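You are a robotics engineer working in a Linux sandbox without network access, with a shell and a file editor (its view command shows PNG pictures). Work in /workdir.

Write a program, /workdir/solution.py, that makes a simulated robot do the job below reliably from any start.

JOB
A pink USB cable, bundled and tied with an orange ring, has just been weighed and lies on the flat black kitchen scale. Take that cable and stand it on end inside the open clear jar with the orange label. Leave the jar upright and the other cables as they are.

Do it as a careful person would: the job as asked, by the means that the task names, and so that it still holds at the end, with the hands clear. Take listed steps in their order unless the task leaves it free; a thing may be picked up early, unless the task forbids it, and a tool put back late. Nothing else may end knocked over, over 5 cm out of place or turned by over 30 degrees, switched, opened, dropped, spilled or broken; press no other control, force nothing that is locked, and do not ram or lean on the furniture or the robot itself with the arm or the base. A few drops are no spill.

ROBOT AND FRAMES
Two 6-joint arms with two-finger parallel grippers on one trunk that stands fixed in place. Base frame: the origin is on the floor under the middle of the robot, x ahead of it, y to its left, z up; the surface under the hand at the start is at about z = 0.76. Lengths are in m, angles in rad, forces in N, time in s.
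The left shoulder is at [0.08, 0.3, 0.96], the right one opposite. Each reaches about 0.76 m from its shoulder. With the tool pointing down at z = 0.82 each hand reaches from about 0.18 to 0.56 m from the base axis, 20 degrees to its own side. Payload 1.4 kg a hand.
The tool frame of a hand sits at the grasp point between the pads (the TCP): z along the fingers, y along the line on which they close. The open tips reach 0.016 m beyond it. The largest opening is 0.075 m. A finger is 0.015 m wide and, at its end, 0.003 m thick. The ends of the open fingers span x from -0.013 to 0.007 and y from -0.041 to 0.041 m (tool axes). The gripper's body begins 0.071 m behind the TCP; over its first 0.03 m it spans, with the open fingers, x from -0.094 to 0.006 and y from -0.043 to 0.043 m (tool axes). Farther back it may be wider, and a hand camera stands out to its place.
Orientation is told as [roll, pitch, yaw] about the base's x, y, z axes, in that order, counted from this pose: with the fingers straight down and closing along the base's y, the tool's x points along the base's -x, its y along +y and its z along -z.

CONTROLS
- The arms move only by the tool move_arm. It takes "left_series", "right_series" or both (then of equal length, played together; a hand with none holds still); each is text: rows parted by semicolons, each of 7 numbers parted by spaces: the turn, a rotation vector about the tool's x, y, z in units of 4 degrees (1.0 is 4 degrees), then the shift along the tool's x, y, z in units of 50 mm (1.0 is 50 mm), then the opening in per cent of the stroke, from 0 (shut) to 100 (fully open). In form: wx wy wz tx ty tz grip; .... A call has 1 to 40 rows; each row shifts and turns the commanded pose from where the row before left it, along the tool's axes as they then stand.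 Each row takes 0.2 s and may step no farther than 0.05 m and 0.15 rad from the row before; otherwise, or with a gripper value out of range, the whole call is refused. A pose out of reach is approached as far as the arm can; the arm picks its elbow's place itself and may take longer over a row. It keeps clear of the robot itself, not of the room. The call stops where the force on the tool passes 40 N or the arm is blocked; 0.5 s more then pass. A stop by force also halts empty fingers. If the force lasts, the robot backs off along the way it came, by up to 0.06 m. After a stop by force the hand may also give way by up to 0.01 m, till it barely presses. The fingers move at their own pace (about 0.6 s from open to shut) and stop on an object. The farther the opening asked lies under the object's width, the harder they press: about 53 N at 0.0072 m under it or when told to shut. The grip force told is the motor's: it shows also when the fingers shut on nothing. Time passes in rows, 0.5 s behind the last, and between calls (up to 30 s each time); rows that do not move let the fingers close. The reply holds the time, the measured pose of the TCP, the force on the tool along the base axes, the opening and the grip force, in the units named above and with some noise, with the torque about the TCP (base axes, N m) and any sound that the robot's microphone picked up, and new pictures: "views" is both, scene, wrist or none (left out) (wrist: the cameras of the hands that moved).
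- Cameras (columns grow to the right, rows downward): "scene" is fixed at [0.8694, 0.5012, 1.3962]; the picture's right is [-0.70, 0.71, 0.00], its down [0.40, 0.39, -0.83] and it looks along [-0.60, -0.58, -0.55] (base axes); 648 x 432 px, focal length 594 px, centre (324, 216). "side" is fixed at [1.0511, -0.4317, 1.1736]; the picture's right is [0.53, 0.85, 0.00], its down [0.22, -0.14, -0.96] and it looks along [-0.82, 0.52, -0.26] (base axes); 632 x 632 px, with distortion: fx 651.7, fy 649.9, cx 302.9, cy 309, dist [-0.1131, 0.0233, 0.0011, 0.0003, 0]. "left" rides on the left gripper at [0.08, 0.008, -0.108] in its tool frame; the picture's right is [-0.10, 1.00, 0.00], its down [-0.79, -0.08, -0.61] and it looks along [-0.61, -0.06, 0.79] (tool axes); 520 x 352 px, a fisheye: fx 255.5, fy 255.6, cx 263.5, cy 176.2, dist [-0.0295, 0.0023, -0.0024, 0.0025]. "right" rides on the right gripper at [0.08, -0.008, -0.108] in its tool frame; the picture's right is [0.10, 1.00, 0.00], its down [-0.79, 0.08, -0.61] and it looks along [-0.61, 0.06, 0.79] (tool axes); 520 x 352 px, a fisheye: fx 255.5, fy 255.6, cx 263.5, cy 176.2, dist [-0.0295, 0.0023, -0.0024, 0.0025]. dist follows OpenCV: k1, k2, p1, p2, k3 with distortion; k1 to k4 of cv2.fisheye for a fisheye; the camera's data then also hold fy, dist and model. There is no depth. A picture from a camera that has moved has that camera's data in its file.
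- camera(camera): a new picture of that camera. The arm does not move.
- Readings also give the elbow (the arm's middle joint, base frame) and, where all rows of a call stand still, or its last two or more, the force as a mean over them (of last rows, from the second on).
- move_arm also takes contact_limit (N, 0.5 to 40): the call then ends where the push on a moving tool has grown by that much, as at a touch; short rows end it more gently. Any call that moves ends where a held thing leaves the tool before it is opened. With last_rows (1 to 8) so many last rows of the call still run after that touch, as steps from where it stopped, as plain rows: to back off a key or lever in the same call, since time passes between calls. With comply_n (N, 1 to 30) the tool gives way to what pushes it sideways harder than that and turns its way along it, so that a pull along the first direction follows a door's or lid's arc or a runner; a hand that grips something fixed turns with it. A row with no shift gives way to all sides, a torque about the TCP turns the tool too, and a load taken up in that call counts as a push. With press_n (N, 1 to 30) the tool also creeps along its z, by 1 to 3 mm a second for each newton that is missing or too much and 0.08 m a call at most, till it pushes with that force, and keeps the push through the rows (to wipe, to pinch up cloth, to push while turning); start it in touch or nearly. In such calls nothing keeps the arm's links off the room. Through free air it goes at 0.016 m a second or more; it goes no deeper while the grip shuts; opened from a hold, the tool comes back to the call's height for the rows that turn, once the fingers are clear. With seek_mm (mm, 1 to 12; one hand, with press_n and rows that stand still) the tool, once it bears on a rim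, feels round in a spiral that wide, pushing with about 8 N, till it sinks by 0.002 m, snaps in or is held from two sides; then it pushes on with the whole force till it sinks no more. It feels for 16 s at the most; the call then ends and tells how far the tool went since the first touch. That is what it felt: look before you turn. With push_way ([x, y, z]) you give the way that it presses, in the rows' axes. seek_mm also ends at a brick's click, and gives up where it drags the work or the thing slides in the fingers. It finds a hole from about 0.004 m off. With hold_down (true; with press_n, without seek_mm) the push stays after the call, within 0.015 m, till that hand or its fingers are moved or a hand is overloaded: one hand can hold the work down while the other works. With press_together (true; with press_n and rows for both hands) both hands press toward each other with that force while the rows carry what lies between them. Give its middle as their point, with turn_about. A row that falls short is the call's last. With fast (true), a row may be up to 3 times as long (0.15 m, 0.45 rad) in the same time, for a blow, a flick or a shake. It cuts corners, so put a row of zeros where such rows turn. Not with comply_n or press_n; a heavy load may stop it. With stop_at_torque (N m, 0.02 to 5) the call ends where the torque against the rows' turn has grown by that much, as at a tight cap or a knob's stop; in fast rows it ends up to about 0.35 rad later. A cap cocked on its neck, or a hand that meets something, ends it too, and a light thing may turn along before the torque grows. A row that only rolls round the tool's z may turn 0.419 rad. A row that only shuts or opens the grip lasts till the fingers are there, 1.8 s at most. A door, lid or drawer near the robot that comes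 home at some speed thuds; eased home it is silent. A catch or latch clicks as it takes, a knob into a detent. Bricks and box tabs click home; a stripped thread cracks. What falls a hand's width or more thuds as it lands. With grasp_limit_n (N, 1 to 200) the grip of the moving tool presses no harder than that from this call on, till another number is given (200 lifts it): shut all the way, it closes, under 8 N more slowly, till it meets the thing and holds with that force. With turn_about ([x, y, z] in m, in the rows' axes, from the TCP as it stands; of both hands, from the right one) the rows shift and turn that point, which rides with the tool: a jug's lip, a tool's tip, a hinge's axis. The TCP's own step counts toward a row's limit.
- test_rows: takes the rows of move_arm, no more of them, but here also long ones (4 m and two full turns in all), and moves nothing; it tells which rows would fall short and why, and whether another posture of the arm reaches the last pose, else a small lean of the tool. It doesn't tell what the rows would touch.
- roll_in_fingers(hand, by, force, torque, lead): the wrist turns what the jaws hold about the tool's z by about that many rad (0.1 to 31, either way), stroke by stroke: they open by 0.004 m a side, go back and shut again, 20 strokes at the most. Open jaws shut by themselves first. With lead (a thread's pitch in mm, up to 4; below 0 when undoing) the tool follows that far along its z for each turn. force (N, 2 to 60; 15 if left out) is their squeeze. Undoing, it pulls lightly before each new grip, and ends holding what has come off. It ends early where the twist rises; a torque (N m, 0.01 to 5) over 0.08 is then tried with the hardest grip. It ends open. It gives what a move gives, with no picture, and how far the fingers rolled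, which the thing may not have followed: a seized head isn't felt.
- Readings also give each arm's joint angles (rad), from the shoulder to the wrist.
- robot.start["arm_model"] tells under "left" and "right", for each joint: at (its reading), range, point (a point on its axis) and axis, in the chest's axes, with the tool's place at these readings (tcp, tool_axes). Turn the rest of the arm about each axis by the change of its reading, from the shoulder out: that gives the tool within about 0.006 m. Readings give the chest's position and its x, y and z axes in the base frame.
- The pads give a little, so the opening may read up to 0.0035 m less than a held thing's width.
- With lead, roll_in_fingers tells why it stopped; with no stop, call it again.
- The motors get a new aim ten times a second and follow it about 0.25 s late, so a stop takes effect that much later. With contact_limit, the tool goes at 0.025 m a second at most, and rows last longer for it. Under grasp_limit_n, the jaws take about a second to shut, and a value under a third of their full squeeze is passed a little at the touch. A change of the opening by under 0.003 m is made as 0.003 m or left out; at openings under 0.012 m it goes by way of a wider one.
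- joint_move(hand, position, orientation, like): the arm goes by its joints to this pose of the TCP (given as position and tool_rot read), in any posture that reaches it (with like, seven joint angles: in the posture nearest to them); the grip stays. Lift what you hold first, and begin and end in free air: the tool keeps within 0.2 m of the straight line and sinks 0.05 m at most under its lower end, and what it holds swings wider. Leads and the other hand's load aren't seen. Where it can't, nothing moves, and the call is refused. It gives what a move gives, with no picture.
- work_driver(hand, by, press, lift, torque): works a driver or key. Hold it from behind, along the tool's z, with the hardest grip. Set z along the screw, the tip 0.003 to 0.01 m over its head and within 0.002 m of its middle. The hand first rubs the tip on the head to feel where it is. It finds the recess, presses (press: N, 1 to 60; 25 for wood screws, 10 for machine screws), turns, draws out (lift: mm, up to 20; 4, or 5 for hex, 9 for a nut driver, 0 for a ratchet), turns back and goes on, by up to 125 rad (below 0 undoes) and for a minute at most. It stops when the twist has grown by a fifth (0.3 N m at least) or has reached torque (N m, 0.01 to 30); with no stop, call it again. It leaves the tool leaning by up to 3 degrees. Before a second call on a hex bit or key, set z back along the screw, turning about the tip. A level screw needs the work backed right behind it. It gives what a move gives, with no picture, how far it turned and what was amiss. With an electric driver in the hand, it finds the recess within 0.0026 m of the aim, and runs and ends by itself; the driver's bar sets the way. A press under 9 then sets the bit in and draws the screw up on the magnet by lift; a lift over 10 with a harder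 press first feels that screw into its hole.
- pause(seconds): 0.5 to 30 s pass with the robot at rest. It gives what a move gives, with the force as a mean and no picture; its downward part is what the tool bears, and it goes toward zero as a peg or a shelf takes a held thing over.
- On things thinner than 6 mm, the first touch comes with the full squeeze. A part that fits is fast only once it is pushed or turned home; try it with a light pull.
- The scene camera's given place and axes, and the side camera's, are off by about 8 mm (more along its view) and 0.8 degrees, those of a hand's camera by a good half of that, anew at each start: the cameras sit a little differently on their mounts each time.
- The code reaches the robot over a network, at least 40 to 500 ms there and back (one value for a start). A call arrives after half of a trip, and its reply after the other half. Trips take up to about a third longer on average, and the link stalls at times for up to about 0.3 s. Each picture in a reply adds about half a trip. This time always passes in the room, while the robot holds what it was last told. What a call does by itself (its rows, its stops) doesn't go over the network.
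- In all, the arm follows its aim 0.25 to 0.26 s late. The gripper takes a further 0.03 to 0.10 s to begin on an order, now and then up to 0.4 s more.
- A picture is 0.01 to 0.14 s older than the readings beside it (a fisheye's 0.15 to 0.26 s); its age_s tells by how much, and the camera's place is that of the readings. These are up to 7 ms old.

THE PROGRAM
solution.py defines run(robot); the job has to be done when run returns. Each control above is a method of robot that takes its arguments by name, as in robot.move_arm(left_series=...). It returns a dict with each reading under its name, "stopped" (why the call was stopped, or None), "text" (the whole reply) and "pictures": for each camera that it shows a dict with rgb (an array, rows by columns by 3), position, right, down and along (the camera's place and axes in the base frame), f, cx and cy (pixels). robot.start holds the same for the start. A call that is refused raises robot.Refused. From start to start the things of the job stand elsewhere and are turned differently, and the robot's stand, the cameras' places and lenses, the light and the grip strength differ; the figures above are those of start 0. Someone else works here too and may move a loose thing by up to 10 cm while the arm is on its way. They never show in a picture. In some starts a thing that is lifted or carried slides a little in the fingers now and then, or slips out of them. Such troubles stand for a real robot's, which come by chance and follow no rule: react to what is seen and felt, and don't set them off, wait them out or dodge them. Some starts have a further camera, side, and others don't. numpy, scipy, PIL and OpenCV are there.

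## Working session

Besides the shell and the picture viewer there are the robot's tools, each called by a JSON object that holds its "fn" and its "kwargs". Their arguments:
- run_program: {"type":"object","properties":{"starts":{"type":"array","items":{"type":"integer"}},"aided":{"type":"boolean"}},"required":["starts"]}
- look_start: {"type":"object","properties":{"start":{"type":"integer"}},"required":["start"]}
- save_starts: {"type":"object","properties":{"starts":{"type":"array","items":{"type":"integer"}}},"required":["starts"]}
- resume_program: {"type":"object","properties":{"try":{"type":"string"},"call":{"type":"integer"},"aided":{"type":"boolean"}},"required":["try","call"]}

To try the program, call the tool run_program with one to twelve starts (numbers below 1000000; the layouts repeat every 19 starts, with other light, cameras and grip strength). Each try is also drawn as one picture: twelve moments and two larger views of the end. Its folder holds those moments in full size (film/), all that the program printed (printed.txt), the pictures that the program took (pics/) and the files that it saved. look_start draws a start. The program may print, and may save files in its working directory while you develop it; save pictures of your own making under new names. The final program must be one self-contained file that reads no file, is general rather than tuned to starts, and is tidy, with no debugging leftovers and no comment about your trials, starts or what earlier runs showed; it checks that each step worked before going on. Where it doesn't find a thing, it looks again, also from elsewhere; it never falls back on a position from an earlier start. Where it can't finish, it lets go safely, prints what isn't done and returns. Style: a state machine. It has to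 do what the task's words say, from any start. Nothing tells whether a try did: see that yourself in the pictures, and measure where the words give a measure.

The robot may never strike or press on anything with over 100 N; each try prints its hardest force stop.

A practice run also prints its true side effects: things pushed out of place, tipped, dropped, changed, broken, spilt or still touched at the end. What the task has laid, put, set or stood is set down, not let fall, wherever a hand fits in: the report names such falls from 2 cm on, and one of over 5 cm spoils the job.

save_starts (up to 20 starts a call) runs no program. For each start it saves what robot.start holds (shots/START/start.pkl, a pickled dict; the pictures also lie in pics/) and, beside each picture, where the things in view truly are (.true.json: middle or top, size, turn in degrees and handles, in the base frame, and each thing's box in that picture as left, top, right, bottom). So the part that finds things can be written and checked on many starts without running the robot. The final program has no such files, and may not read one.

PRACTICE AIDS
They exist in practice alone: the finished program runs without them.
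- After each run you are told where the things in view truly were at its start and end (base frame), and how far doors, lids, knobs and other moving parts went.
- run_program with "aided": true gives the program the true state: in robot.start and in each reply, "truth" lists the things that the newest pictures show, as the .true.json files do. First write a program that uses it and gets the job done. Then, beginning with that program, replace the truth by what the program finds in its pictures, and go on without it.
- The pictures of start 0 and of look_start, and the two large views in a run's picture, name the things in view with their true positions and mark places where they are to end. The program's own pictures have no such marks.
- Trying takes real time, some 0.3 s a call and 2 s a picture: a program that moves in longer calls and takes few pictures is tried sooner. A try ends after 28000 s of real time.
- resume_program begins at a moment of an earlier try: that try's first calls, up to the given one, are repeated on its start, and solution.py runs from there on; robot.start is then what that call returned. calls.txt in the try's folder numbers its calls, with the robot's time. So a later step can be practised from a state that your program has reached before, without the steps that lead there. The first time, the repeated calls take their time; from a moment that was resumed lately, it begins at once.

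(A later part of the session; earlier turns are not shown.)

View /tmp/ends21.png

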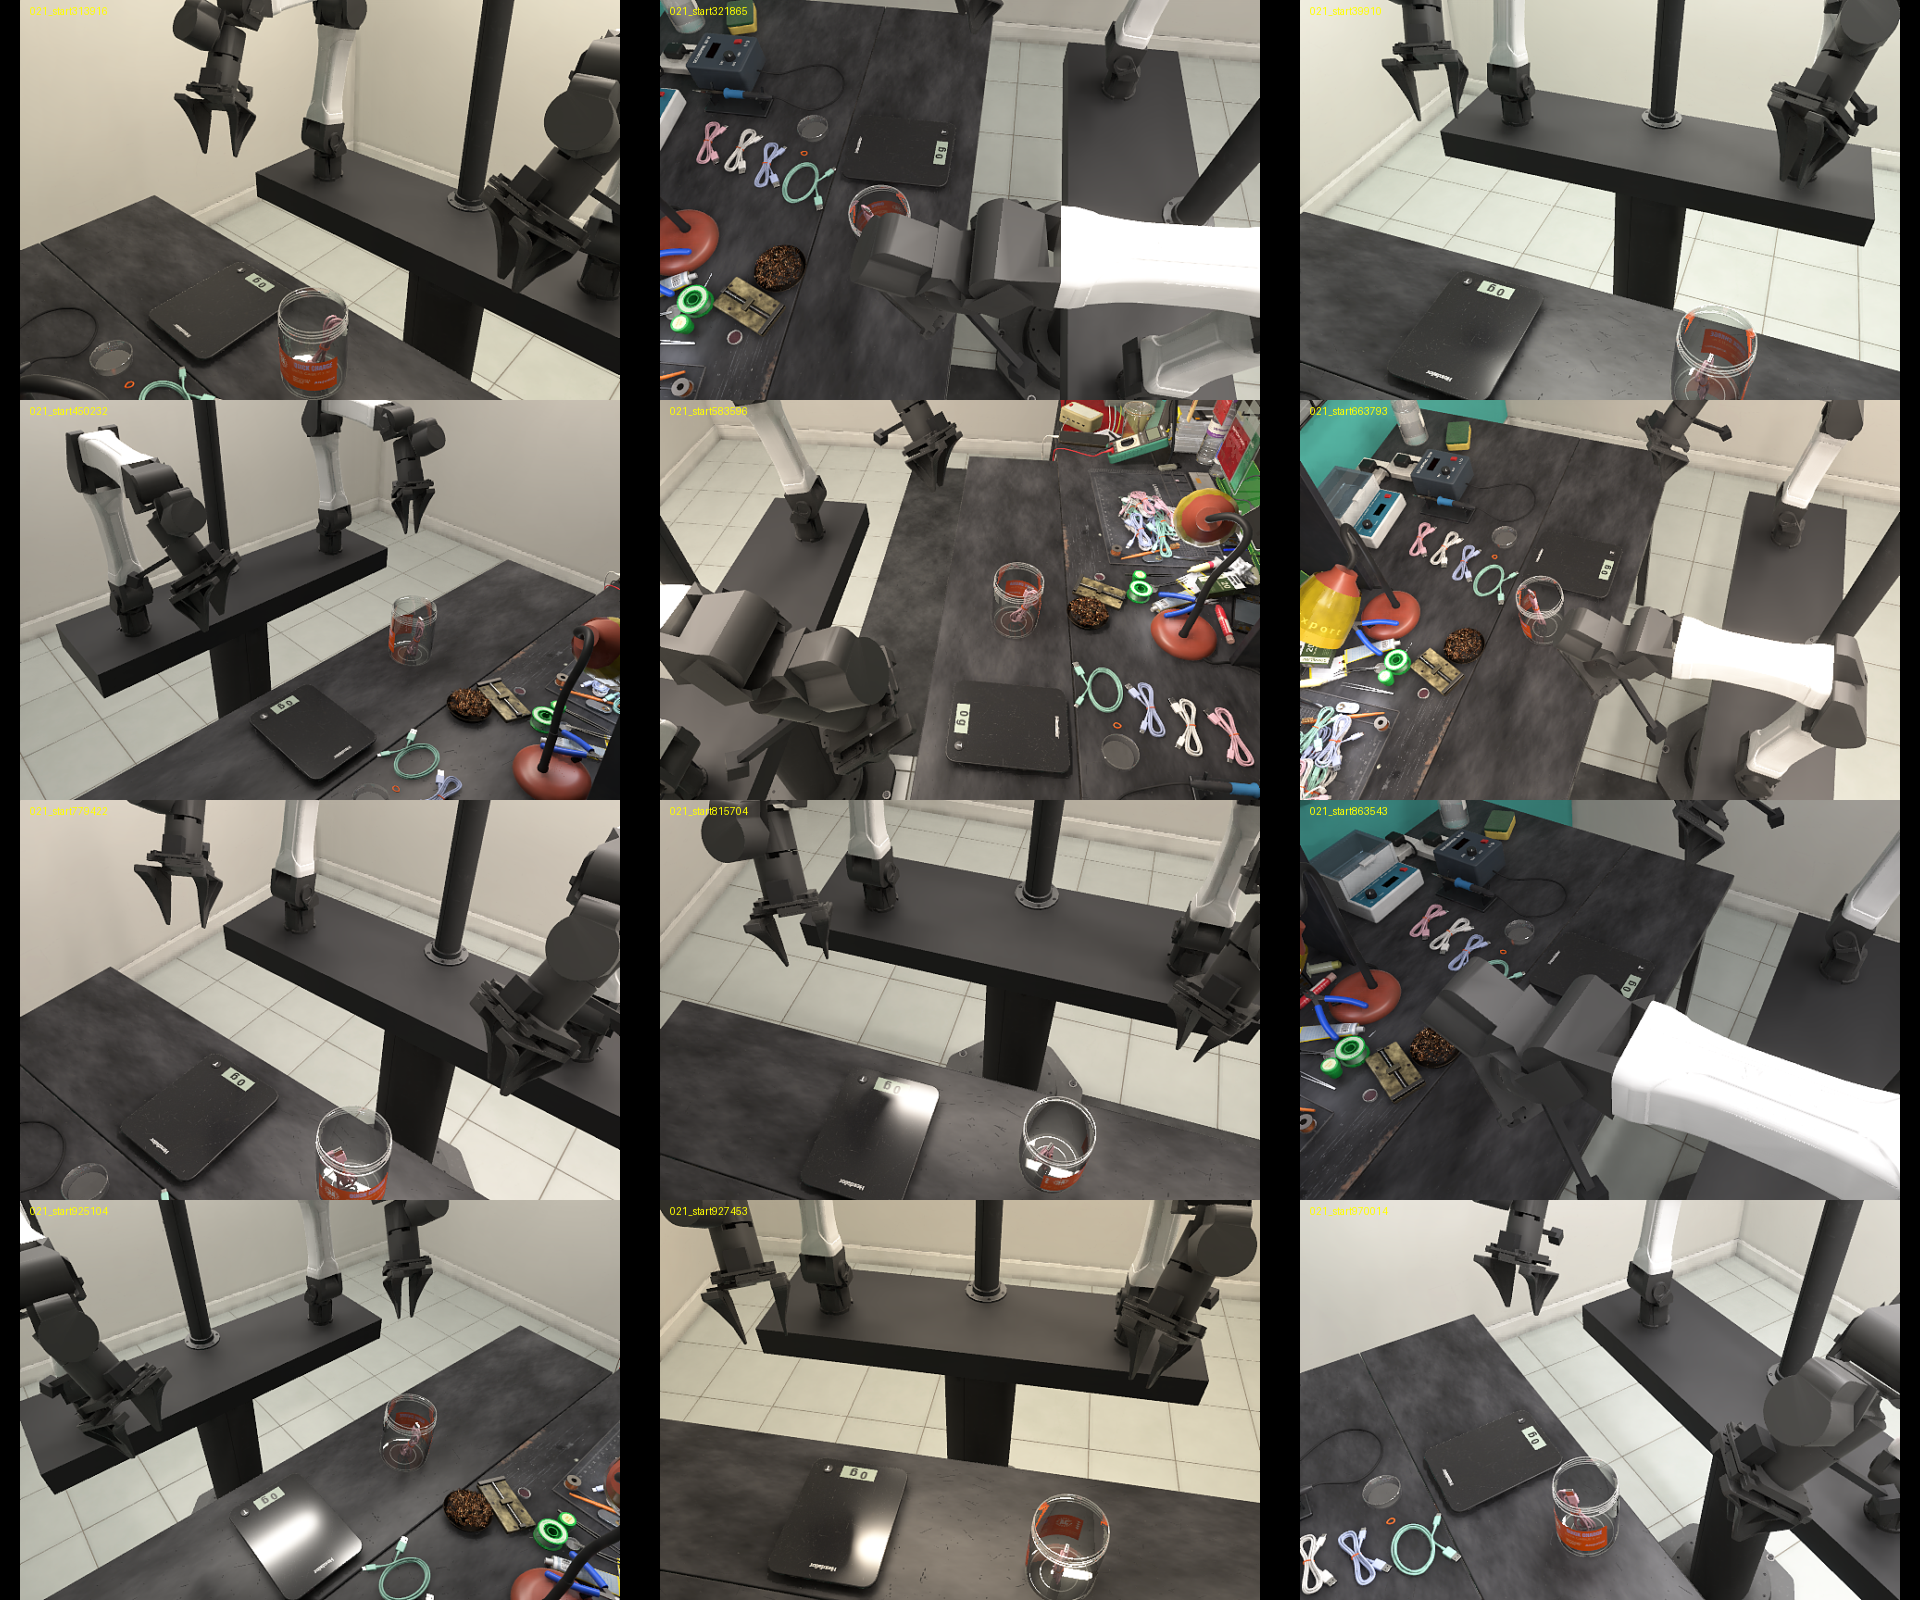

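View /workdir/runs/021_start863543/film.png

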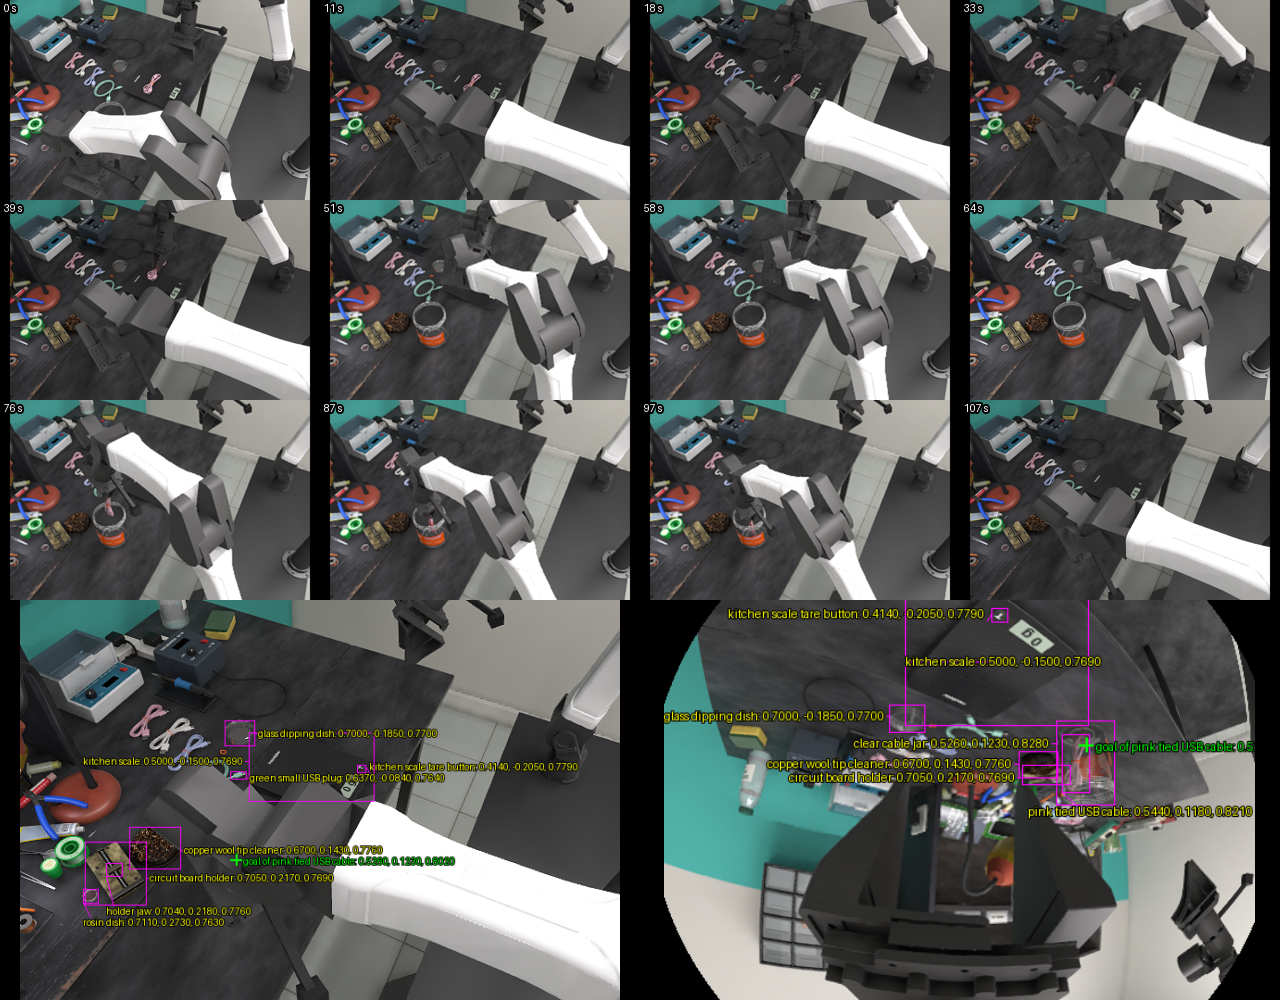

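{"fn": "run_program", "kwargs": {"starts": [811889,68363,199103,144764,466749,587876,310839,477916,680875,130769,718451,314266]}}

```text
start 811889: the program ran to its end; ended at 95 s after 65 calls; force stops 0; side effects: none; picture: runs/022_start811889/film.png
truly, at the start (base frame, m): pink tied USB cable middle [0.517, -0.149, 0.785], turned -90.0 degrees; clear cable jar middle [0.534, 0.206, 0.828], turned -128.0 degrees; kitchen scale tare button middle [0.414, -0.205, 0.779], slid to -0.0 (shut 0.0, open 0.002); kitchen scale middle [0.5, -0.15, 0.769], turned -90.0 degrees; copper wool tip cleaner middle [0.67, 0.143, 0.776], turned -90.0 degrees; holder jaw middle [0.704, 0.218, 0.776], slid to -0.0 (shut 0.0, open 0.03); rosin dish middle [0.711, 0.273, 0.763], turned -90.0 degrees; circuit board holder middle [0.705, 0.217, 0.769], turned -112.0 degrees; glass dipping dish middle [0.7, -0.185, 0.77], turned -90.0 degrees; green small USB plug middle [0.637, -0.084, 0.764], turned -122.0 degrees; soldering iron cord middle [0.745, -0.319, 0.768]; copper wire spool middle [0.759, 0.364, 0.775], turned -90.0 degrees; green wide USB plug middle [0.641, -0.005, 0.763], turned 114.0 degrees; green untied USB cable middle [0.689, -0.05, 0.764]; paste pot lid middle [0.801, 0.266, 0.784], turned -90.0 degrees; green paste pot middle [0.801, 0.266, 0.773], turned -90.0 degrees
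truly, at the end (base frame, m): pink tied USB cable middle [0.524, 0.209, 0.821], turned -11.0 degrees; clear cable jar middle [0.534, 0.206, 0.828], turned -128.0 degrees; kitchen scale tare button middle [0.414, -0.205, 0.779], slid to -0.0 (shut 0.0, open 0.002); kitchen scale middle [0.5, -0.15, 0.769], turned -90.0 degrees; copper wool tip cleaner middle [0.67, 0.143, 0.776], turned -90.0 degrees; holder jaw middle [0.704, 0.218, 0.776], slid to -0.0 (shut 0.0, open 0.03); circuit board holder middle [0.705, 0.217, 0.769], turned -112.0 degrees; green small USB plug middle [0.637, -0.084, 0.764], turned -122.0 degrees; rosin dish middle [0.711, 0.273, 0.763], turned -90.0 degrees; glass dipping dish middle [0.7, -0.185, 0.77], turned -90.0 degrees
truly, parts that move: kitchen scale tare button slides from 0 (shut) to 2 (open) mm: -0 at the start, -0 to -0 on the way, -0 at the end; holder jaw slides from 0 (shut) to 30 (open) mm: -0 at the start, -0 to -0 on the way, -0 at the end; lamp shade turns from -25 (shut) to 35 (open) degrees: -0 at the start, -0 to -0 on the way, -0 at the end; straight tweezers leaf turns from 0 (shut) to 3 (open) degrees: -0 at the start, -0 to -0 on the way, -0 at the end
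Done: the cable stands in the jar.

start 68363: the program ran to its end; ended at 106 s after 74 calls; force stops 0; side effects: none; picture: runs/022_start68363/film.png
truly, at the start (base frame, m): pink tied USB cable middle [0.517, -0.149, 0.785], turned -90.0 degrees; clear cable jar middle [0.464, 0.081, 0.828], turned -144.0 degrees; kitchen scale tare button middle [0.414, -0.205, 0.779], slid to -0.0 (shut 0.0, open 0.002); kitchen scale middle [0.5, -0.15, 0.769], turned -90.0 degrees; copper wool tip cleaner middle [0.67, 0.143, 0.776], turned -90.0 degrees; holder jaw middle [0.704, 0.218, 0.776], slid to -0.0 (shut 0.0, open 0.03); circuit board holder middle [0.705, 0.217, 0.769], turned -112.0 degrees; rosin dish middle [0.711, 0.273, 0.763], turned -90.0 degrees; glass dipping dish middle [0.7, -0.185, 0.77], turned -90.0 degrees; green small USB plug middle [0.637, -0.084, 0.764], turned -122.0 degrees; soldering iron cord middle [0.745, -0.319, 0.768]; loose orange rubber ring middle [0.707, -0.125, 0.761]; copper wire spool middle [0.759, 0.364, 0.775], turned -90.0 degrees; green wide USB plug middle [0.641, -0.005, 0.763], turned 114.0 degrees; green untied USB cable middle [0.689, -0.05, 0.764]; paste pot lid middle [0.801, 0.266, 0.784], turned -90.0 degrees
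truly, at the end (base frame, m): pink tied USB cable middle [0.482, 0.074, 0.821], turned 153.0 degrees; clear cable jar middle [0.464, 0.081, 0.828], turned -144.0 degrees; kitchen scale tare button middle [0.414, -0.205, 0.779], slid to -0.0 (shut 0.0, open 0.002); kitchen scale middle [0.5, -0.15, 0.769], turned -90.0 degrees; copper wool tip cleaner middle [0.67, 0.143, 0.776], turned -90.0 degrees; holder jaw middle [0.704, 0.218, 0.776], slid to -0.0 (shut 0.0, open 0.03); green small USB plug middle [0.637, -0.084, 0.764], turned -122.0 degrees; circuit board holder middle [0.705, 0.217, 0.769], turned -112.0 degrees; glass dipping dish middle [0.7, -0.185, 0.77], turned -90.0 degrees; rosin dish middle [0.711, 0.273, 0.763], turned -90.0 degrees
truly, parts that move: kitchen scale tare button slides from 0 (shut) to 2 (open) mm: -0 at the start, -0 to -0 on the way, -0 at the end; holder jaw slides from 0 (shut) to 30 (open) mm: -0 at the start, -0 to -0 on the way, -0 at the end; lamp shade turns from -25 (shut) to 35 (open) degrees: -0 at the start, -0 to -0 on the way, -0 at the end
Done: the cable stands in the jar.

start 199103: the program ran to its end; ended at 122 s after 68 calls; force stops 0; side effects: none; picture: runs/022_start199103/film.png
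truly, at the start (base frame, m): pink tied USB cable middle [0.567, -0.099, 0.785], turned -90.0 degrees; clear cable jar middle [0.501, 0.216, 0.828], turned 102.0 degrees; kitchen scale tare button middle [0.464, -0.155, 0.779], slid to -0.0 (shut 0.0, open 0.002); kitchen scale middle [0.55, -0.1, 0.769], turned -90.0 degrees; copper wool tip cleaner middle [0.72, 0.193, 0.776], turned -90.0 degrees; holder jaw middle [0.754, 0.268, 0.776], slid to -0.0 (shut 0.0, open 0.03); circuit board holder middle [0.755, 0.267, 0.769], turned -112.0 degrees; rosin dish middle [0.761, 0.323, 0.763], turned -90.0 degrees; green wide USB plug middle [0.691, 0.045, 0.763], turned 114.0 degrees; glass dipping dish middle [0.75, -0.135, 0.77], turned -90.0 degrees; soldering iron cord middle [0.795, -0.269, 0.768]; green small USB plug middle [0.687, -0.034, 0.764], turned -122.0 degrees; copper wire spool middle [0.809, 0.414, 0.775], turned -90.0 degrees; loose orange rubber ring middle [0.757, -0.075, 0.761]
truly, at the end (base frame, m): pink tied USB cable middle [0.519, 0.214, 0.821], turned 169.0 degrees; clear cable jar middle [0.502, 0.216, 0.828], turned 102.0 degrees; kitchen scale tare button middle [0.464, -0.155, 0.779], slid to -0.0 (shut 0.0, open 0.002); kitchen scale middle [0.55, -0.1, 0.769], turned -90.0 degrees; copper wool tip cleaner middle [0.72, 0.193, 0.776], turned -90.0 degrees
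truly, parts that move: kitchen scale tare button slides from 0 (shut) to 2 (open) mm: -0 at the start, -0 to -0 on the way, -0 at the end; holder jaw slides from 0 (shut) to 30 (open) mm: -0 at the start, -0 to -0 on the way, -0 at the end; lamp shade turns from -25 (shut) to 35 (open) degrees: -0 at the start, -0 to -0 on the way, -0 at the end
Done: the cable stands in the jar.

start 144764: the program ran to its end; ended at 103 s after 70 calls; force stops 0; side effects: none; picture: runs/022_start144764/film.png
truly, at the start (base frame, m): pink tied USB cable middle [0.467, -0.099, 0.785], turned -90.0 degrees; clear cable jar middle [0.491, 0.106, 0.828], turned -162.0 degrees; kitchen scale tare button middle [0.364, -0.155, 0.779], slid to -0.0 (shut 0.0, open 0.002); kitchen scale middle [0.45, -0.1, 0.769], turned -90.0 degrees; copper wool tip cleaner middle [0.62, 0.193, 0.776], turned -90.0 degrees; holder jaw middle [0.654, 0.268, 0.776], slid to -0.0 (shut 0.0, open 0.03); circuit board holder middle [0.655, 0.267, 0.769], turned -112.0 degrees; rosin dish middle [0.661, 0.323, 0.763], turned -90.0 degrees; soldering iron cord middle [0.695, -0.269, 0.768]; glass dipping dish middle [0.65, -0.135, 0.77], turned -90.0 degrees; green wide USB plug middle [0.591, 0.045, 0.763], turned 114.0 degrees; green small USB plug middle [0.587, -0.034, 0.764], turned -122.0 degrees; copper wire spool middle [0.709, 0.414, 0.775], turned -90.0 degrees; loose orange rubber ring middle [0.657, -0.075, 0.761]; paste pot lid middle [0.751, 0.316, 0.784], turned -90.0 degrees; green solder spool middle [0.743, 0.26, 0.775], turned -110.0 degrees
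truly, at the end (base frame, m): pink tied USB cable middle [0.474, 0.112, 0.82], turned 158.0 degrees; clear cable jar middle [0.491, 0.106, 0.828], turned -162.0 degrees; kitchen scale tare button middle [0.364, -0.155, 0.779], slid to -0.0 (shut 0.0, open 0.002); kitchen scale middle [0.45, -0.1, 0.769], turned -90.0 degrees; copper wool tip cleaner middle [0.62, 0.193, 0.776], turned -90.0 degrees; holder jaw middle [0.654, 0.268, 0.776], slid to -0.0 (shut 0.0, open 0.03); circuit board holder middle [0.655, 0.267, 0.769], turned -112.0 degrees; glass dipping dish middle [0.65, -0.135, 0.77], turned -90.0 degrees; rosin dish middle [0.661, 0.323, 0.763], turned -90.0 degrees; soldering iron cord middle [0.695, -0.269, 0.768]; green small USB plug middle [0.587, -0.034, 0.764], turned -122.0 degrees; green wide USB plug middle [0.591, 0.045, 0.763], turned 114.0 degrees; loose orange rubber ring middle [0.657, -0.075, 0.761]
truly, parts that move: kitchen scale tare button slides from 0 (shut) to 2 (open) mm: -0 at the start, -0 to -0 on the way, -0 at the end; holder jaw slides from 0 (shut) to 30 (open) mm: -0 at the start, -0 to -0 on the way, -0 at the end; lamp shade turns from -25 (shut) to 35 (open) degrees: -0 at the start, -0 to -0 on the way, -0 at the end
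Done: the cable stands in the jar.

start 466749: the program ran to its end; ended at 112 s after 72 calls; force stops 0; side effects: none; picture: runs/022_start466749/film.png
truly, at the start (base frame, m): pink tied USB cable middle [0.567, -0.149, 0.785], turned -90.0 degrees; clear cable jar middle [0.492, 0.204, 0.828], turned -59.0 degrees; kitchen scale tare button middle [0.464, -0.205, 0.779], slid to -0.0 (shut 0.0, open 0.002); kitchen scale middle [0.55, -0.15, 0.769], turned -90.0 degrees; copper wool tip cleaner middle [0.72, 0.143, 0.776], turned -90.0 degrees; holder jaw middle [0.754, 0.218, 0.776], slid to -0.0 (shut 0.0, open 0.03); circuit board holder middle [0.755, 0.217, 0.769], turned -112.0 degrees; rosin dish middle [0.761, 0.273, 0.763], turned -90.0 degrees; green small USB plug middle [0.687, -0.084, 0.764], turned -122.0 degrees; glass dipping dish middle [0.75, -0.185, 0.77], turned -90.0 degrees; soldering iron cord middle [0.795, -0.319, 0.768]; copper wire spool middle [0.809, 0.364, 0.775], turned -90.0 degrees; green wide USB plug middle [0.691, -0.005, 0.763], turned 114.0 degrees; green untied USB cable middle [0.739, -0.05, 0.764]
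truly, at the end (base frame, m): pink tied USB cable middle [0.51, 0.2, 0.821], turned 165.0 degrees; clear cable jar middle [0.493, 0.204, 0.828], turned -59.0 degrees; kitchen scale tare button middle [0.464, -0.205, 0.779], slid to -0.0 (shut 0.0, open 0.002); kitchen scale middle [0.55, -0.15, 0.769], turned -90.0 degrees; copper wool tip cleaner middle [0.72, 0.143, 0.776], turned -90.0 degrees
truly, parts that move: kitchen scale tare button slides from 0 (shut) to 2 (open) mm: -0 at the start, -0 to -0 on the way, -0 at the end; holder jaw slides from 0 (shut) to 30 (open) mm: -0 at the start, -0 to -0 on the way, -0 at the end; lamp shade turns from -25 (shut) to 35 (open) degrees: -0 at the start, -0 to -0 on the way, -0 at the end
Done: the cable stands in the jar.

start 587876: the program ran to its end; ended at 97 s after 66 calls; force stops 0; side effects: none; picture: runs/022_start587876/film.png
truly, at the start (base frame, m): pink tied USB cable middle [0.517, -0.149, 0.785], turned -90.0 degrees; clear cable jar middle [0.426, 0.137, 0.828], turned -122.0 degrees; kitchen scale tare button middle [0.414, -0.205, 0.779], slid to -0.0 (shut 0.0, open 0.002); kitchen scale middle [0.5, -0.15, 0.769], turned -90.0 degrees; copper wool tip cleaner middle [0.67, 0.143, 0.776], turned -90.0 degrees; holder jaw middle [0.704, 0.218, 0.776], slid to -0.0 (shut 0.0, open 0.03); rosin dish middle [0.711, 0.273, 0.763], turned -90.0 degrees; circuit board holder middle [0.705, 0.217, 0.769], turned -112.0 degrees; glass dipping dish middle [0.7, -0.185, 0.77], turned -90.0 degrees; green small USB plug middle [0.637, -0.084, 0.764], turned -122.0 degrees; soldering iron cord middle [0.745, -0.319, 0.768]; loose orange rubber ring middle [0.707, -0.125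, 0.761]; copper wire spool middle [0.759, 0.364, 0.775], turned -90.0 degrees; green wide USB plug middle [0.641, -0.005, 0.763], turned 114.0 degrees; green untied USB cable middle [0.689, -0.05, 0.764]; paste pot lid middle [0.801, 0.266, 0.784], turned -90.0 degrees
truly, at the end (base frame, m): pink tied USB cable middle [0.443, 0.128, 0.821], turned 155.0 degrees; clear cable jar middle [0.426, 0.137, 0.828], turned -122.0 degrees; kitchen scale tare button middle [0.414, -0.205, 0.779], slid to -0.0 (shut 0.0, open 0.002); kitchen scale middle [0.5, -0.15, 0.769], turned -90.0 degrees; copper wool tip cleaner middle [0.67, 0.143, 0.776], turned -90.0 degrees; green small USB plug middle [0.637, -0.084, 0.764], turned -122.0 degrees; holder jaw middle [0.704, 0.218, 0.776], slid to -0.0 (shut 0.0, open 0.03); circuit board holder middle [0.705, 0.217, 0.769], turned -112.0 degrees; glass dipping dish middle [0.7, -0.185, 0.77], turned -90.0 degrees; rosin dish middle [0.711, 0.273, 0.763], turned -90.0 degrees
truly, parts that move: kitchen scale tare button slides from 0 (shut) to 2 (open) mm: -0 at the start, -0 to -0 on the way, -0 at the end; holder jaw slides from 0 (shut) to 30 (open) mm: -0 at the start, -0 to -0 on the way, -0 at the end
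Done: the cable stands in the jar.

start 310839: the program ran to its end; ended at 113 s after 74 calls; force stops 0; side effects: none; picture: runs/022_start310839/film.png
truly, at the start (base frame, m): pink tied USB cable middle [0.467, -0.099, 0.785], turned -90.0 degrees; clear cable jar middle [0.437, 0.16, 0.828], turned 98.0 degrees; kitchen scale tare button middle [0.364, -0.155, 0.779], slid to -0.0 (shut 0.0, open 0.002); kitchen scale middle [0.45, -0.1, 0.769], turned -90.0 degrees; copper wool tip cleaner middle [0.62, 0.193, 0.776], turned -90.0 degrees; holder jaw middle [0.654, 0.268, 0.776], slid to -0.0 (shut 0.0, open 0.03); circuit board holder middle [0.655, 0.267, 0.769], turned -112.0 degrees; rosin dish middle [0.661, 0.323, 0.763], turned -90.0 degrees; soldering iron cord middle [0.695, -0.269, 0.768]; glass dipping dish middle [0.65, -0.135, 0.77], turned -90.0 degrees; green wide USB plug middle [0.591, 0.045, 0.763], turned 114.0 degrees; green small USB plug middle [0.587, -0.034, 0.764], turned -122.0 degrees; copper wire spool middle [0.709, 0.414, 0.775], turned -90.0 degrees; loose orange rubber ring middle [0.657, -0.075, 0.761]; paste pot lid middle [0.751, 0.316, 0.784], turned -90.0 degrees; green solder spool middle [0.743, 0.26, 0.775], turned -110.0 degrees
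truly, at the end (base frame, m): pink tied USB cable middle [0.422, 0.166, 0.82], turned 159.0 degrees; clear cable jar middle [0.437, 0.16, 0.828], turned 98.0 degrees; kitchen scale tare button middle [0.364, -0.155, 0.779], slid to -0.0 (shut 0.0, open 0.002); kitchen scale middle [0.45, -0.1, 0.769], turned -90.0 degrees; copper wool tip cleaner middle [0.62, 0.193, 0.776], turned -90.0 degrees; holder jaw middle [0.654, 0.268, 0.776], slid to -0.0 (shut 0.0, open 0.03); circuit board holder middle [0.655, 0.267, 0.769], turned -112.0 degrees; rosin dish middle [0.661, 0.323, 0.763], turned -90.0 degrees; glass dipping dish middle [0.65, -0.135, 0.77], turned -90.0 degrees; green wide USB plug middle [0.591, 0.045, 0.763], turned 114.0 degrees; soldering iron cord middle [0.695, -0.269, 0.768]; green small USB plug middle [0.587, -0.034, 0.764], turned -122.0 degrees; loose orange rubber ring middle [0.657, -0.075, 0.761]
truly, parts that move: kitchen scale tare button slides from 0 (shut) to 2 (open) mm: -0 at the start, -0 to -0 on the way, -0 at the end; holder jaw slides from 0 (shut) to 30 (open) mm: -0 at the start, -0 to -0 on the way, -0 at the end; lamp shade turns from -25 (shut) to 35 (open) degrees: -0 at the start, -0 to -0 on the way, -0 at the end
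Done: the cable stands in the jar.

start 477916: the program ran to its end; ended at 112 s after 77 calls; force stops 0; side effects: none; picture: runs/022_start477916/film.png
truly, at the start (base frame, m): pink tied USB cable middle [0.567, -0.149, 0.785], turned -90.0 degrees; clear cable jar middle [0.562, 0.04, 0.828], turned 65.0 degrees; kitchen scale tare button middle [0.464, -0.205, 0.779], slid to -0.0 (shut 0.0, open 0.002); kitchen scale middle [0.55, -0.15, 0.769], turned -90.0 degrees; copper wool tip cleaner middle [0.72, 0.143, 0.776], turned -90.0 degrees; holder jaw middle [0.754, 0.218, 0.776], slid to -0.0 (shut 0.0, open 0.03); circuit board holder middle [0.755, 0.217, 0.769], turned -112.0 degrees; green small USB plug middle [0.687, -0.084, 0.764], turned -122.0 degrees; rosin dish middle [0.761, 0.273, 0.763], turned -90.0 degrees; glass dipping dish middle [0.75, -0.185, 0.77], turned -90.0 degrees; soldering iron cord middle [0.795, -0.319, 0.768]; loose orange rubber ring middle [0.757, -0.125, 0.761]; copper wire spool middle [0.809, 0.364, 0.775], turned -90.0 degrees; green wide USB plug middle [0.691, -0.005, 0.763], turned 114.0 degrees; green untied USB cable middle [0.739, -0.05, 0.764]
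truly, at the end (base frame, m): pink tied USB cable middle [0.58, 0.03, 0.821], turned 150.0 degrees; clear cable jar middle [0.563, 0.04, 0.828], turned 64.0 degrees; kitchen scale tare button middle [0.464, -0.205, 0.779], slid to -0.0 (shut 0.0, open 0.002); kitchen scale middle [0.55, -0.15, 0.769], turned -90.0 degrees
truly, parts that move: kitchen scale tare button slides from 0 (shut) to 2 (open) mm: -0 at the start, -0 to -0 on the way, -0 at the end; holder jaw slides from 0 (shut) to 30 (open) mm: -0 at the start, -0 to -0 on the way, -0 at the end
Done: the cable stands in the jar.

start 680875: the program ran to its end; ended at 107 s after 75 calls; force stops 0; side effects: none; picture: runs/022_start680875/film.png
truly, at the start (base frame, m): pink tied USB cable middle [0.567, -0.149, 0.785], turned -90.0 degrees; clear cable jar middle [0.527, 0.22, 0.828], turned -173.0 degrees; kitchen scale tare button middle [0.464, -0.205, 0.779], slid to -0.0 (shut 0.0, open 0.002); kitchen scale middle [0.55, -0.15, 0.769], turned -90.0 degrees; copper wool tip cleaner middle [0.72, 0.143, 0.776], turned -90.0 degrees; green small USB plug middle [0.687, -0.084, 0.764], turned -122.0 degrees; holder jaw middle [0.754, 0.218, 0.776], slid to -0.0 (shut 0.0, open 0.03); circuit board holder middle [0.755, 0.217, 0.769], turned -112.0 degrees; rosin dish middle [0.761, 0.273, 0.763], turned -90.0 degrees; glass dipping dish middle [0.75, -0.185, 0.77], turned -90.0 degrees; soldering iron cord middle [0.795, -0.319, 0.768]; green wide USB plug middle [0.691, -0.005, 0.763], turned 114.0 degrees; copper wire spool middle [0.809, 0.364, 0.775], turned -90.0 degrees; green untied USB cable middle [0.739, -0.05, 0.764]
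truly, at the end (base frame, m): pink tied USB cable middle [0.533, 0.215, 0.821], turned 170.0 degrees; clear cable jar middle [0.527, 0.22, 0.828], turned -173.0 degrees; kitchen scale tare button middle [0.464, -0.205, 0.779], slid to -0.0 (shut 0.0, open 0.002); kitchen scale middle [0.55, -0.15, 0.769], turned -90.0 degrees
truly, parts that move: kitchen scale tare button slides from 0 (shut) to 2 (open) mm: -0 at the start, -0 to -0 on the way, -0 at the end; holder jaw slides from 0 (shut) to 30 (open) mm: -0 at the start, -0 to -0 on the way, -0 at the end; lamp shade turns from -25 (shut) to 35 (open) degrees: -0 at the start, -0 to -0 on the way, -0 at the end; straight tweezers leaf turns from 0 (shut) to 3 (open) degrees: -0 at the start, -0 to -0 on the way, -0 at the end
Done: the cable stands in the jar.

start 130769: the program ran to its end; ended at 109 s after 64 calls; force stops 0; side effects: none; picture: runs/022_start130769/film.png
truly, at the start (base frame, m): pink tied USB cable middle [0.567, -0.099, 0.785], turned -90.0 degrees; clear cable jar middle [0.554, 0.16, 0.828], turned 104.0 degrees; kitchen scale tare button middle [0.464, -0.155, 0.779], slid to -0.0 (shut 0.0, open 0.002); kitchen scale middle [0.55, -0.1, 0.769], turned -90.0 degrees; copper wool tip cleaner middle [0.72, 0.193, 0.776], turned -90.0 degrees; holder jaw middle [0.754, 0.268, 0.776], slid to -0.0 (shut 0.0, open 0.03); circuit board holder middle [0.755, 0.267, 0.769], turned -112.0 degrees; rosin dish middle [0.761, 0.323, 0.763], turned -90.0 degrees; glass dipping dish middle [0.75, -0.135, 0.77], turned -90.0 degrees; green wide USB plug middle [0.691, 0.045, 0.763], turned 114.0 degrees; green small USB plug middle [0.687, -0.034, 0.764], turned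 -122.0 degrees; soldering iron cord middle [0.795, -0.269, 0.768]; loose orange rubber ring middle [0.757, -0.075, 0.761]; copper wire spool middle [0.809, 0.414, 0.775], turned -90.0 degrees
truly, at the end (base frame, m): pink tied USB cable middle [0.573, 0.156, 0.821], turned 164.0 degrees; clear cable jar middle [0.554, 0.16, 0.828], turned 104.0 degrees; kitchen scale tare button middle [0.464, -0.155, 0.779], slid to -0.0 (shut 0.0, open 0.002); kitchen scale middle [0.55, -0.1, 0.769], turned -90.0 degrees
truly, parts that move: kitchen scale tare button slides from 0 (shut) to 2 (open) mm: -0 at the start, -0 to -0 on the way, -0 at the end; holder jaw slides from 0 (shut) to 30 (open) mm: -0 at the start, -0 to -0 on the way, -0 at the end; lamp shade turns from -25 (shut) to 35 (open) degrees: -0 at the start, -0 to -0 on the way, -0 at the end
Done: the cable stands in the jar.

start 718451: the program ran to its end; ended at 115 s after 71 calls; force stops 0; side effects: none; picture: runs/022_start718451/film.png
truly, at the start (base frame, m): pink tied USB cable middle [0.517, -0.149, 0.785], turned -90.0 degrees; clear cable jar middle [0.455, 0.125, 0.828], turned 91.0 degrees; kitchen scale tare button middle [0.414, -0.205, 0.779], slid to -0.0 (shut 0.0, open 0.002); kitchen scale middle [0.5, -0.15, 0.769], turned -90.0 degrees; copper wool tip cleaner middle [0.67, 0.143, 0.776], turned -90.0 degrees; holder jaw middle [0.704, 0.218, 0.776], slid to -0.0 (shut 0.0, open 0.03); circuit board holder middle [0.705, 0.217, 0.769], turned -112.0 degrees; rosin dish middle [0.711, 0.273, 0.763], turned -90.0 degrees; glass dipping dish middle [0.7, -0.185, 0.77], turned -90.0 degrees; green small USB plug middle [0.637, -0.084, 0.764],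 turned -122.0 degrees; soldering iron cord middle [0.745, -0.319, 0.768]; copper wire spool middle [0.759, 0.364, 0.775], turned -90.0 degrees; green wide USB plug middle [0.641, -0.005, 0.763], turned 114.0 degrees; green untied USB cable middle [0.689, -0.05, 0.764]; paste pot lid middle [0.801, 0.266, 0.784], turned -90.0 degrees; green paste pot middle [0.801, 0.266, 0.773], turned -90.0 degrees
truly, at the end (base frame, m): pink tied USB cable middle [0.469, 0.117, 0.82], turned 152.0 degrees; clear cable jar middle [0.456, 0.125, 0.828], turned 91.0 degrees; kitchen scale tare button middle [0.414, -0.205, 0.779], slid to -0.0 (shut 0.0, open 0.002); kitchen scale middle [0.5, -0.15, 0.769], turned -90.0 degrees; copper wool tip cleaner middle [0.67, 0.143, 0.776], turned -90.0 degrees; holder jaw middle [0.704, 0.218, 0.776], slid to -0.0 (shut 0.0, open 0.03); green small USB plug middle [0.637, -0.084, 0.764], turned -122.0 degrees; circuit board holder middle [0.705, 0.217, 0.769], turned -112.0 degrees; rosin dish middle [0.711, 0.273, 0.763], turned -90.0 degrees; glass dipping dish middle [0.7, -0.185, 0.77], turned -90.0 degrees
truly, parts that move: kitchen scale tare button slides from 0 (shut) to 2 (open) mm: -0 at the start, -0 to -0 on the way, -0 at the end; holder jaw slides from 0 (shut) to 30 (open) mm: -0 at the start, -0 to -0 on the way, -0 at the end; lamp shade turns from -25 (shut) to 35 (open) degrees: -0 at the start, -0 to -0 on the way, -0 at the end
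Done: the cable stands in the jar.

start 314266: the program ran to its end; ended at 95 s after 68 calls; force stops 0; side effects: none; picture: runs/022_start314266/film.png
truly, at the start (base frame, m): pink tied USB cable middle [0.517, -0.149, 0.785], turned -90.0 degrees; clear cable jar middle [0.529, 0.198, 0.828], turned -89.0 degrees; kitchen scale tare button middle [0.414, -0.205, 0.779], slid to -0.0 (shut 0.0, open 0.002); kitchen scale middle [0.5, -0.15, 0.769], turned -90.0 degrees; copper wool tip cleaner middle [0.67, 0.143, 0.776], turned -90.0 degrees; holder jaw middle [0.704, 0.218, 0.776], slid to -0.0 (shut 0.0, open 0.03); rosin dish middle [0.711, 0.273, 0.763], turned -90.0 degrees; circuit board holder middle [0.705, 0.217, 0.769], turned -112.0 degrees; glass dipping dish middle [0.7, -0.185, 0.77], turned -90.0 degrees; green small USB plug middle [0.637, -0.084, 0.764], turned -122.0 degrees; soldering iron cord middle [0.745, -0.319, 0.768]; loose orange rubber ring middle [0.707, -0.125, 0.761]; copper wire spool middle [0.759, 0.364, 0.775], turned -90.0 degrees; green wide USB plug middle [0.641, -0.005, 0.763], turned 114.0 degrees; green untied USB cable middle [0.689, -0.05, 0.764]; paste pot lid middle [0.801, 0.266, 0.784], turned -90.0 degrees
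truly, at the end (base frame, m): pink tied USB cable middle [0.547, 0.195, 0.821], turned 168.0 degrees; clear cable jar middle [0.529, 0.198, 0.828], turned -89.0 degrees; kitchen scale tare button middle [0.414, -0.205, 0.779], slid to -0.0 (shut 0.0, open 0.002); kitchen scale middle [0.5, -0.15, 0.769], turned -90.0 degrees; copper wool tip cleaner middle [0.67, 0.143, 0.776], turned -90.0 degrees; holder jaw middle [0.704, 0.218, 0.776], slid to -0.0 (shut 0.0, open 0.03); green small USB plug middle [0.637, -0.084, 0.764], turned -122.0 degrees; circuit board holder middle [0.705, 0.217, 0.769], turned -112.0 degrees; rosin dish middle [0.711, 0.273, 0.763], turned -90.0 degrees; glass dipping dish middle [0.7, -0.185, 0.77], turned -90.0 degrees
truly, parts that move: kitchen scale tare button slides from 0 (shut) to 2 (open) mm: -0 at the start, -0 to -0 on the way, -0 at the end; holder jaw slides from 0 (shut) to 30 (open) mm: -0 at the start, -0 to -0 on the way, -0 at the end; lamp shade turns from -25 (shut) to 35 (open) degrees: -0 at the start, -0 to -0 on the way, -0 at the end
Done: the cable stands in the jar.
```

```bash
cd /workdir; python3 -c "
from PIL import Image, ImageDraw
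import glob
ds=sorted(glob.glob('runs/022_*'))
W,H=640,400
M=Image.new('RGB',(W*3,H*4))
for i,d in enumerate(ds):
    f=sorted(glob.glob(d+'/film/*.png'))[-1]
    im=Image.open(f).convert('RGB'); ImageDraw.Draw(im).text((30,5),d[5:],fill=(255,255,0))
    M.paste(im,((i%3)*W,(i//3)*H))
M.save('/tmp/ends22.png')
"; for d in runs/022_*; do echo "$d: $(cat $d/printed.txt | tr '\n' '|') $(cmp solution.py $d/solution.py && echo same)"; done; ls runs/022_start314266/pics | tail; grep -n "open(\|truth\|import " solution.py
```

```text
runs/022_start130769: Done: the cable stands in the jar.| same
runs/022_start144764: Done: the cable stands in the jar.| same
runs/022_start199103: Done: the cable stands in the jar.| same
runs/022_start310839: Done: the cable stands in the jar.| same
runs/022_start314266: Done: the cable stands in the jar.| same
runs/022_start466749: Done: the cable stands in the jar.| same
runs/022_start477916: Done: the cable stands in the jar.| same
runs/022_start587876: Done: the cable stands in the jar.| same
runs/022_start680875: Done: the cable stands in the jar.| same
runs/022_start68363: Done: the cable stands in the jar.| same
runs/022_start718451: Done: the cable stands in the jar.| same
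runs/022_start811889: Done: the cable stands in the jar.| same
051_left.json
051_left.png
055_left.json
055_left.png
063_left.json
063_left.png
067_left.json
067_left.png
081_left.json
081_left.png
11:from collections import namedtuple
12:from enum import Enum, auto
13:from functools import cached_property
14:from itertools import cycle
16:import cv2
17:import numpy as np
18:from scipy.optimize import least_squares
19:from scipy.spatial.transform import Rotation
```

View /tmp/ends22.png

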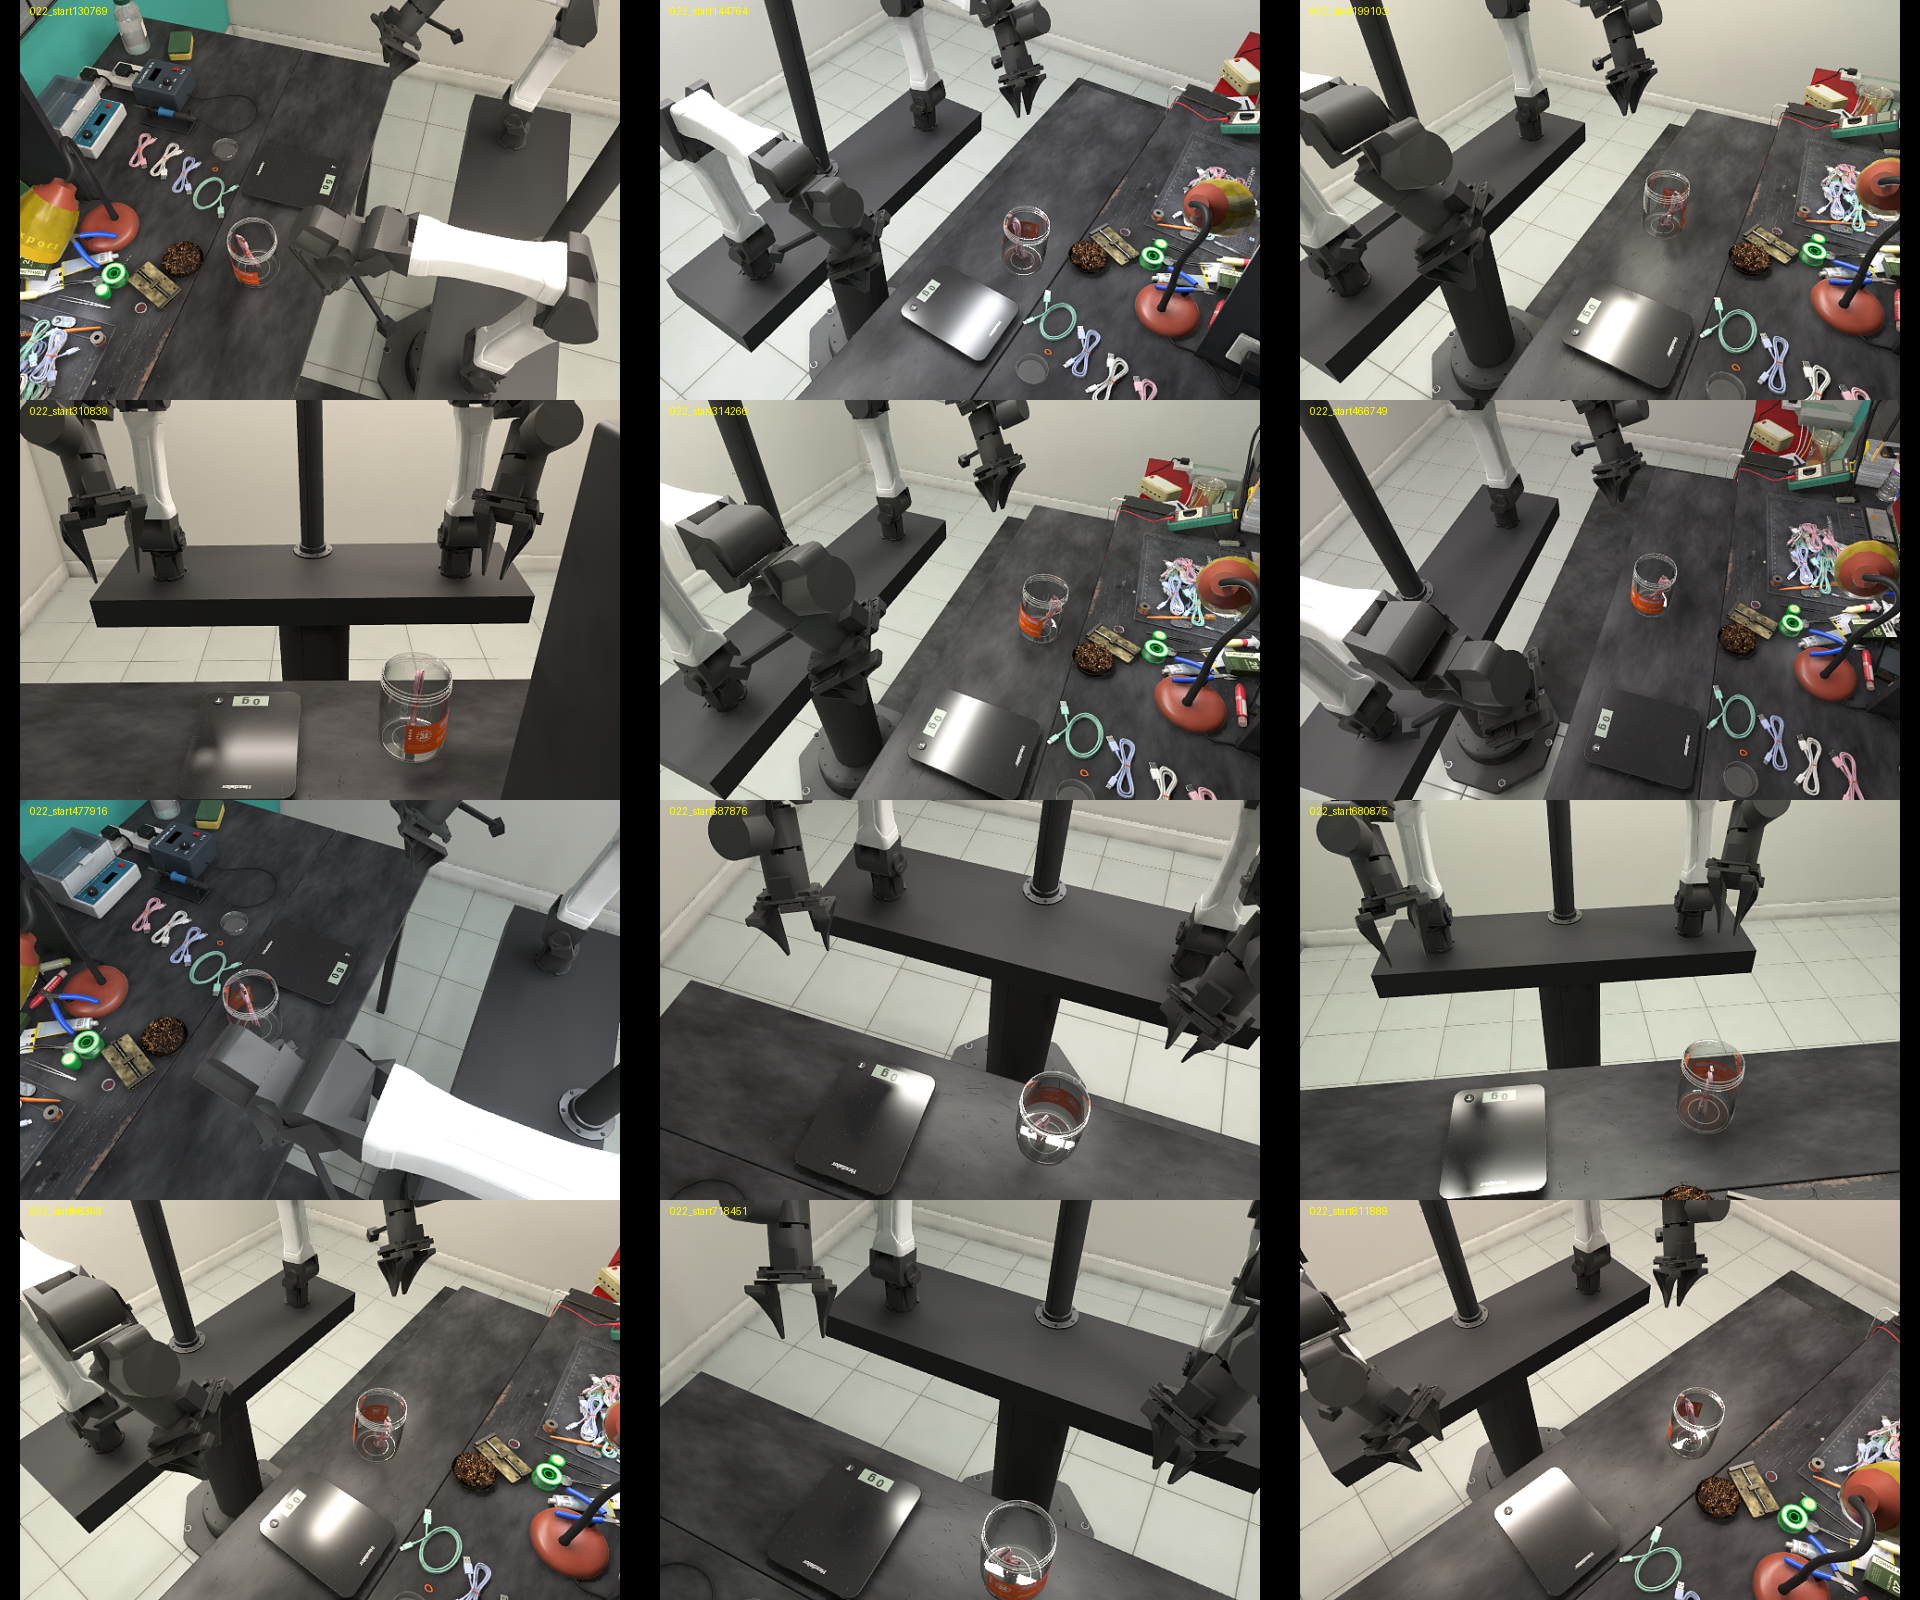

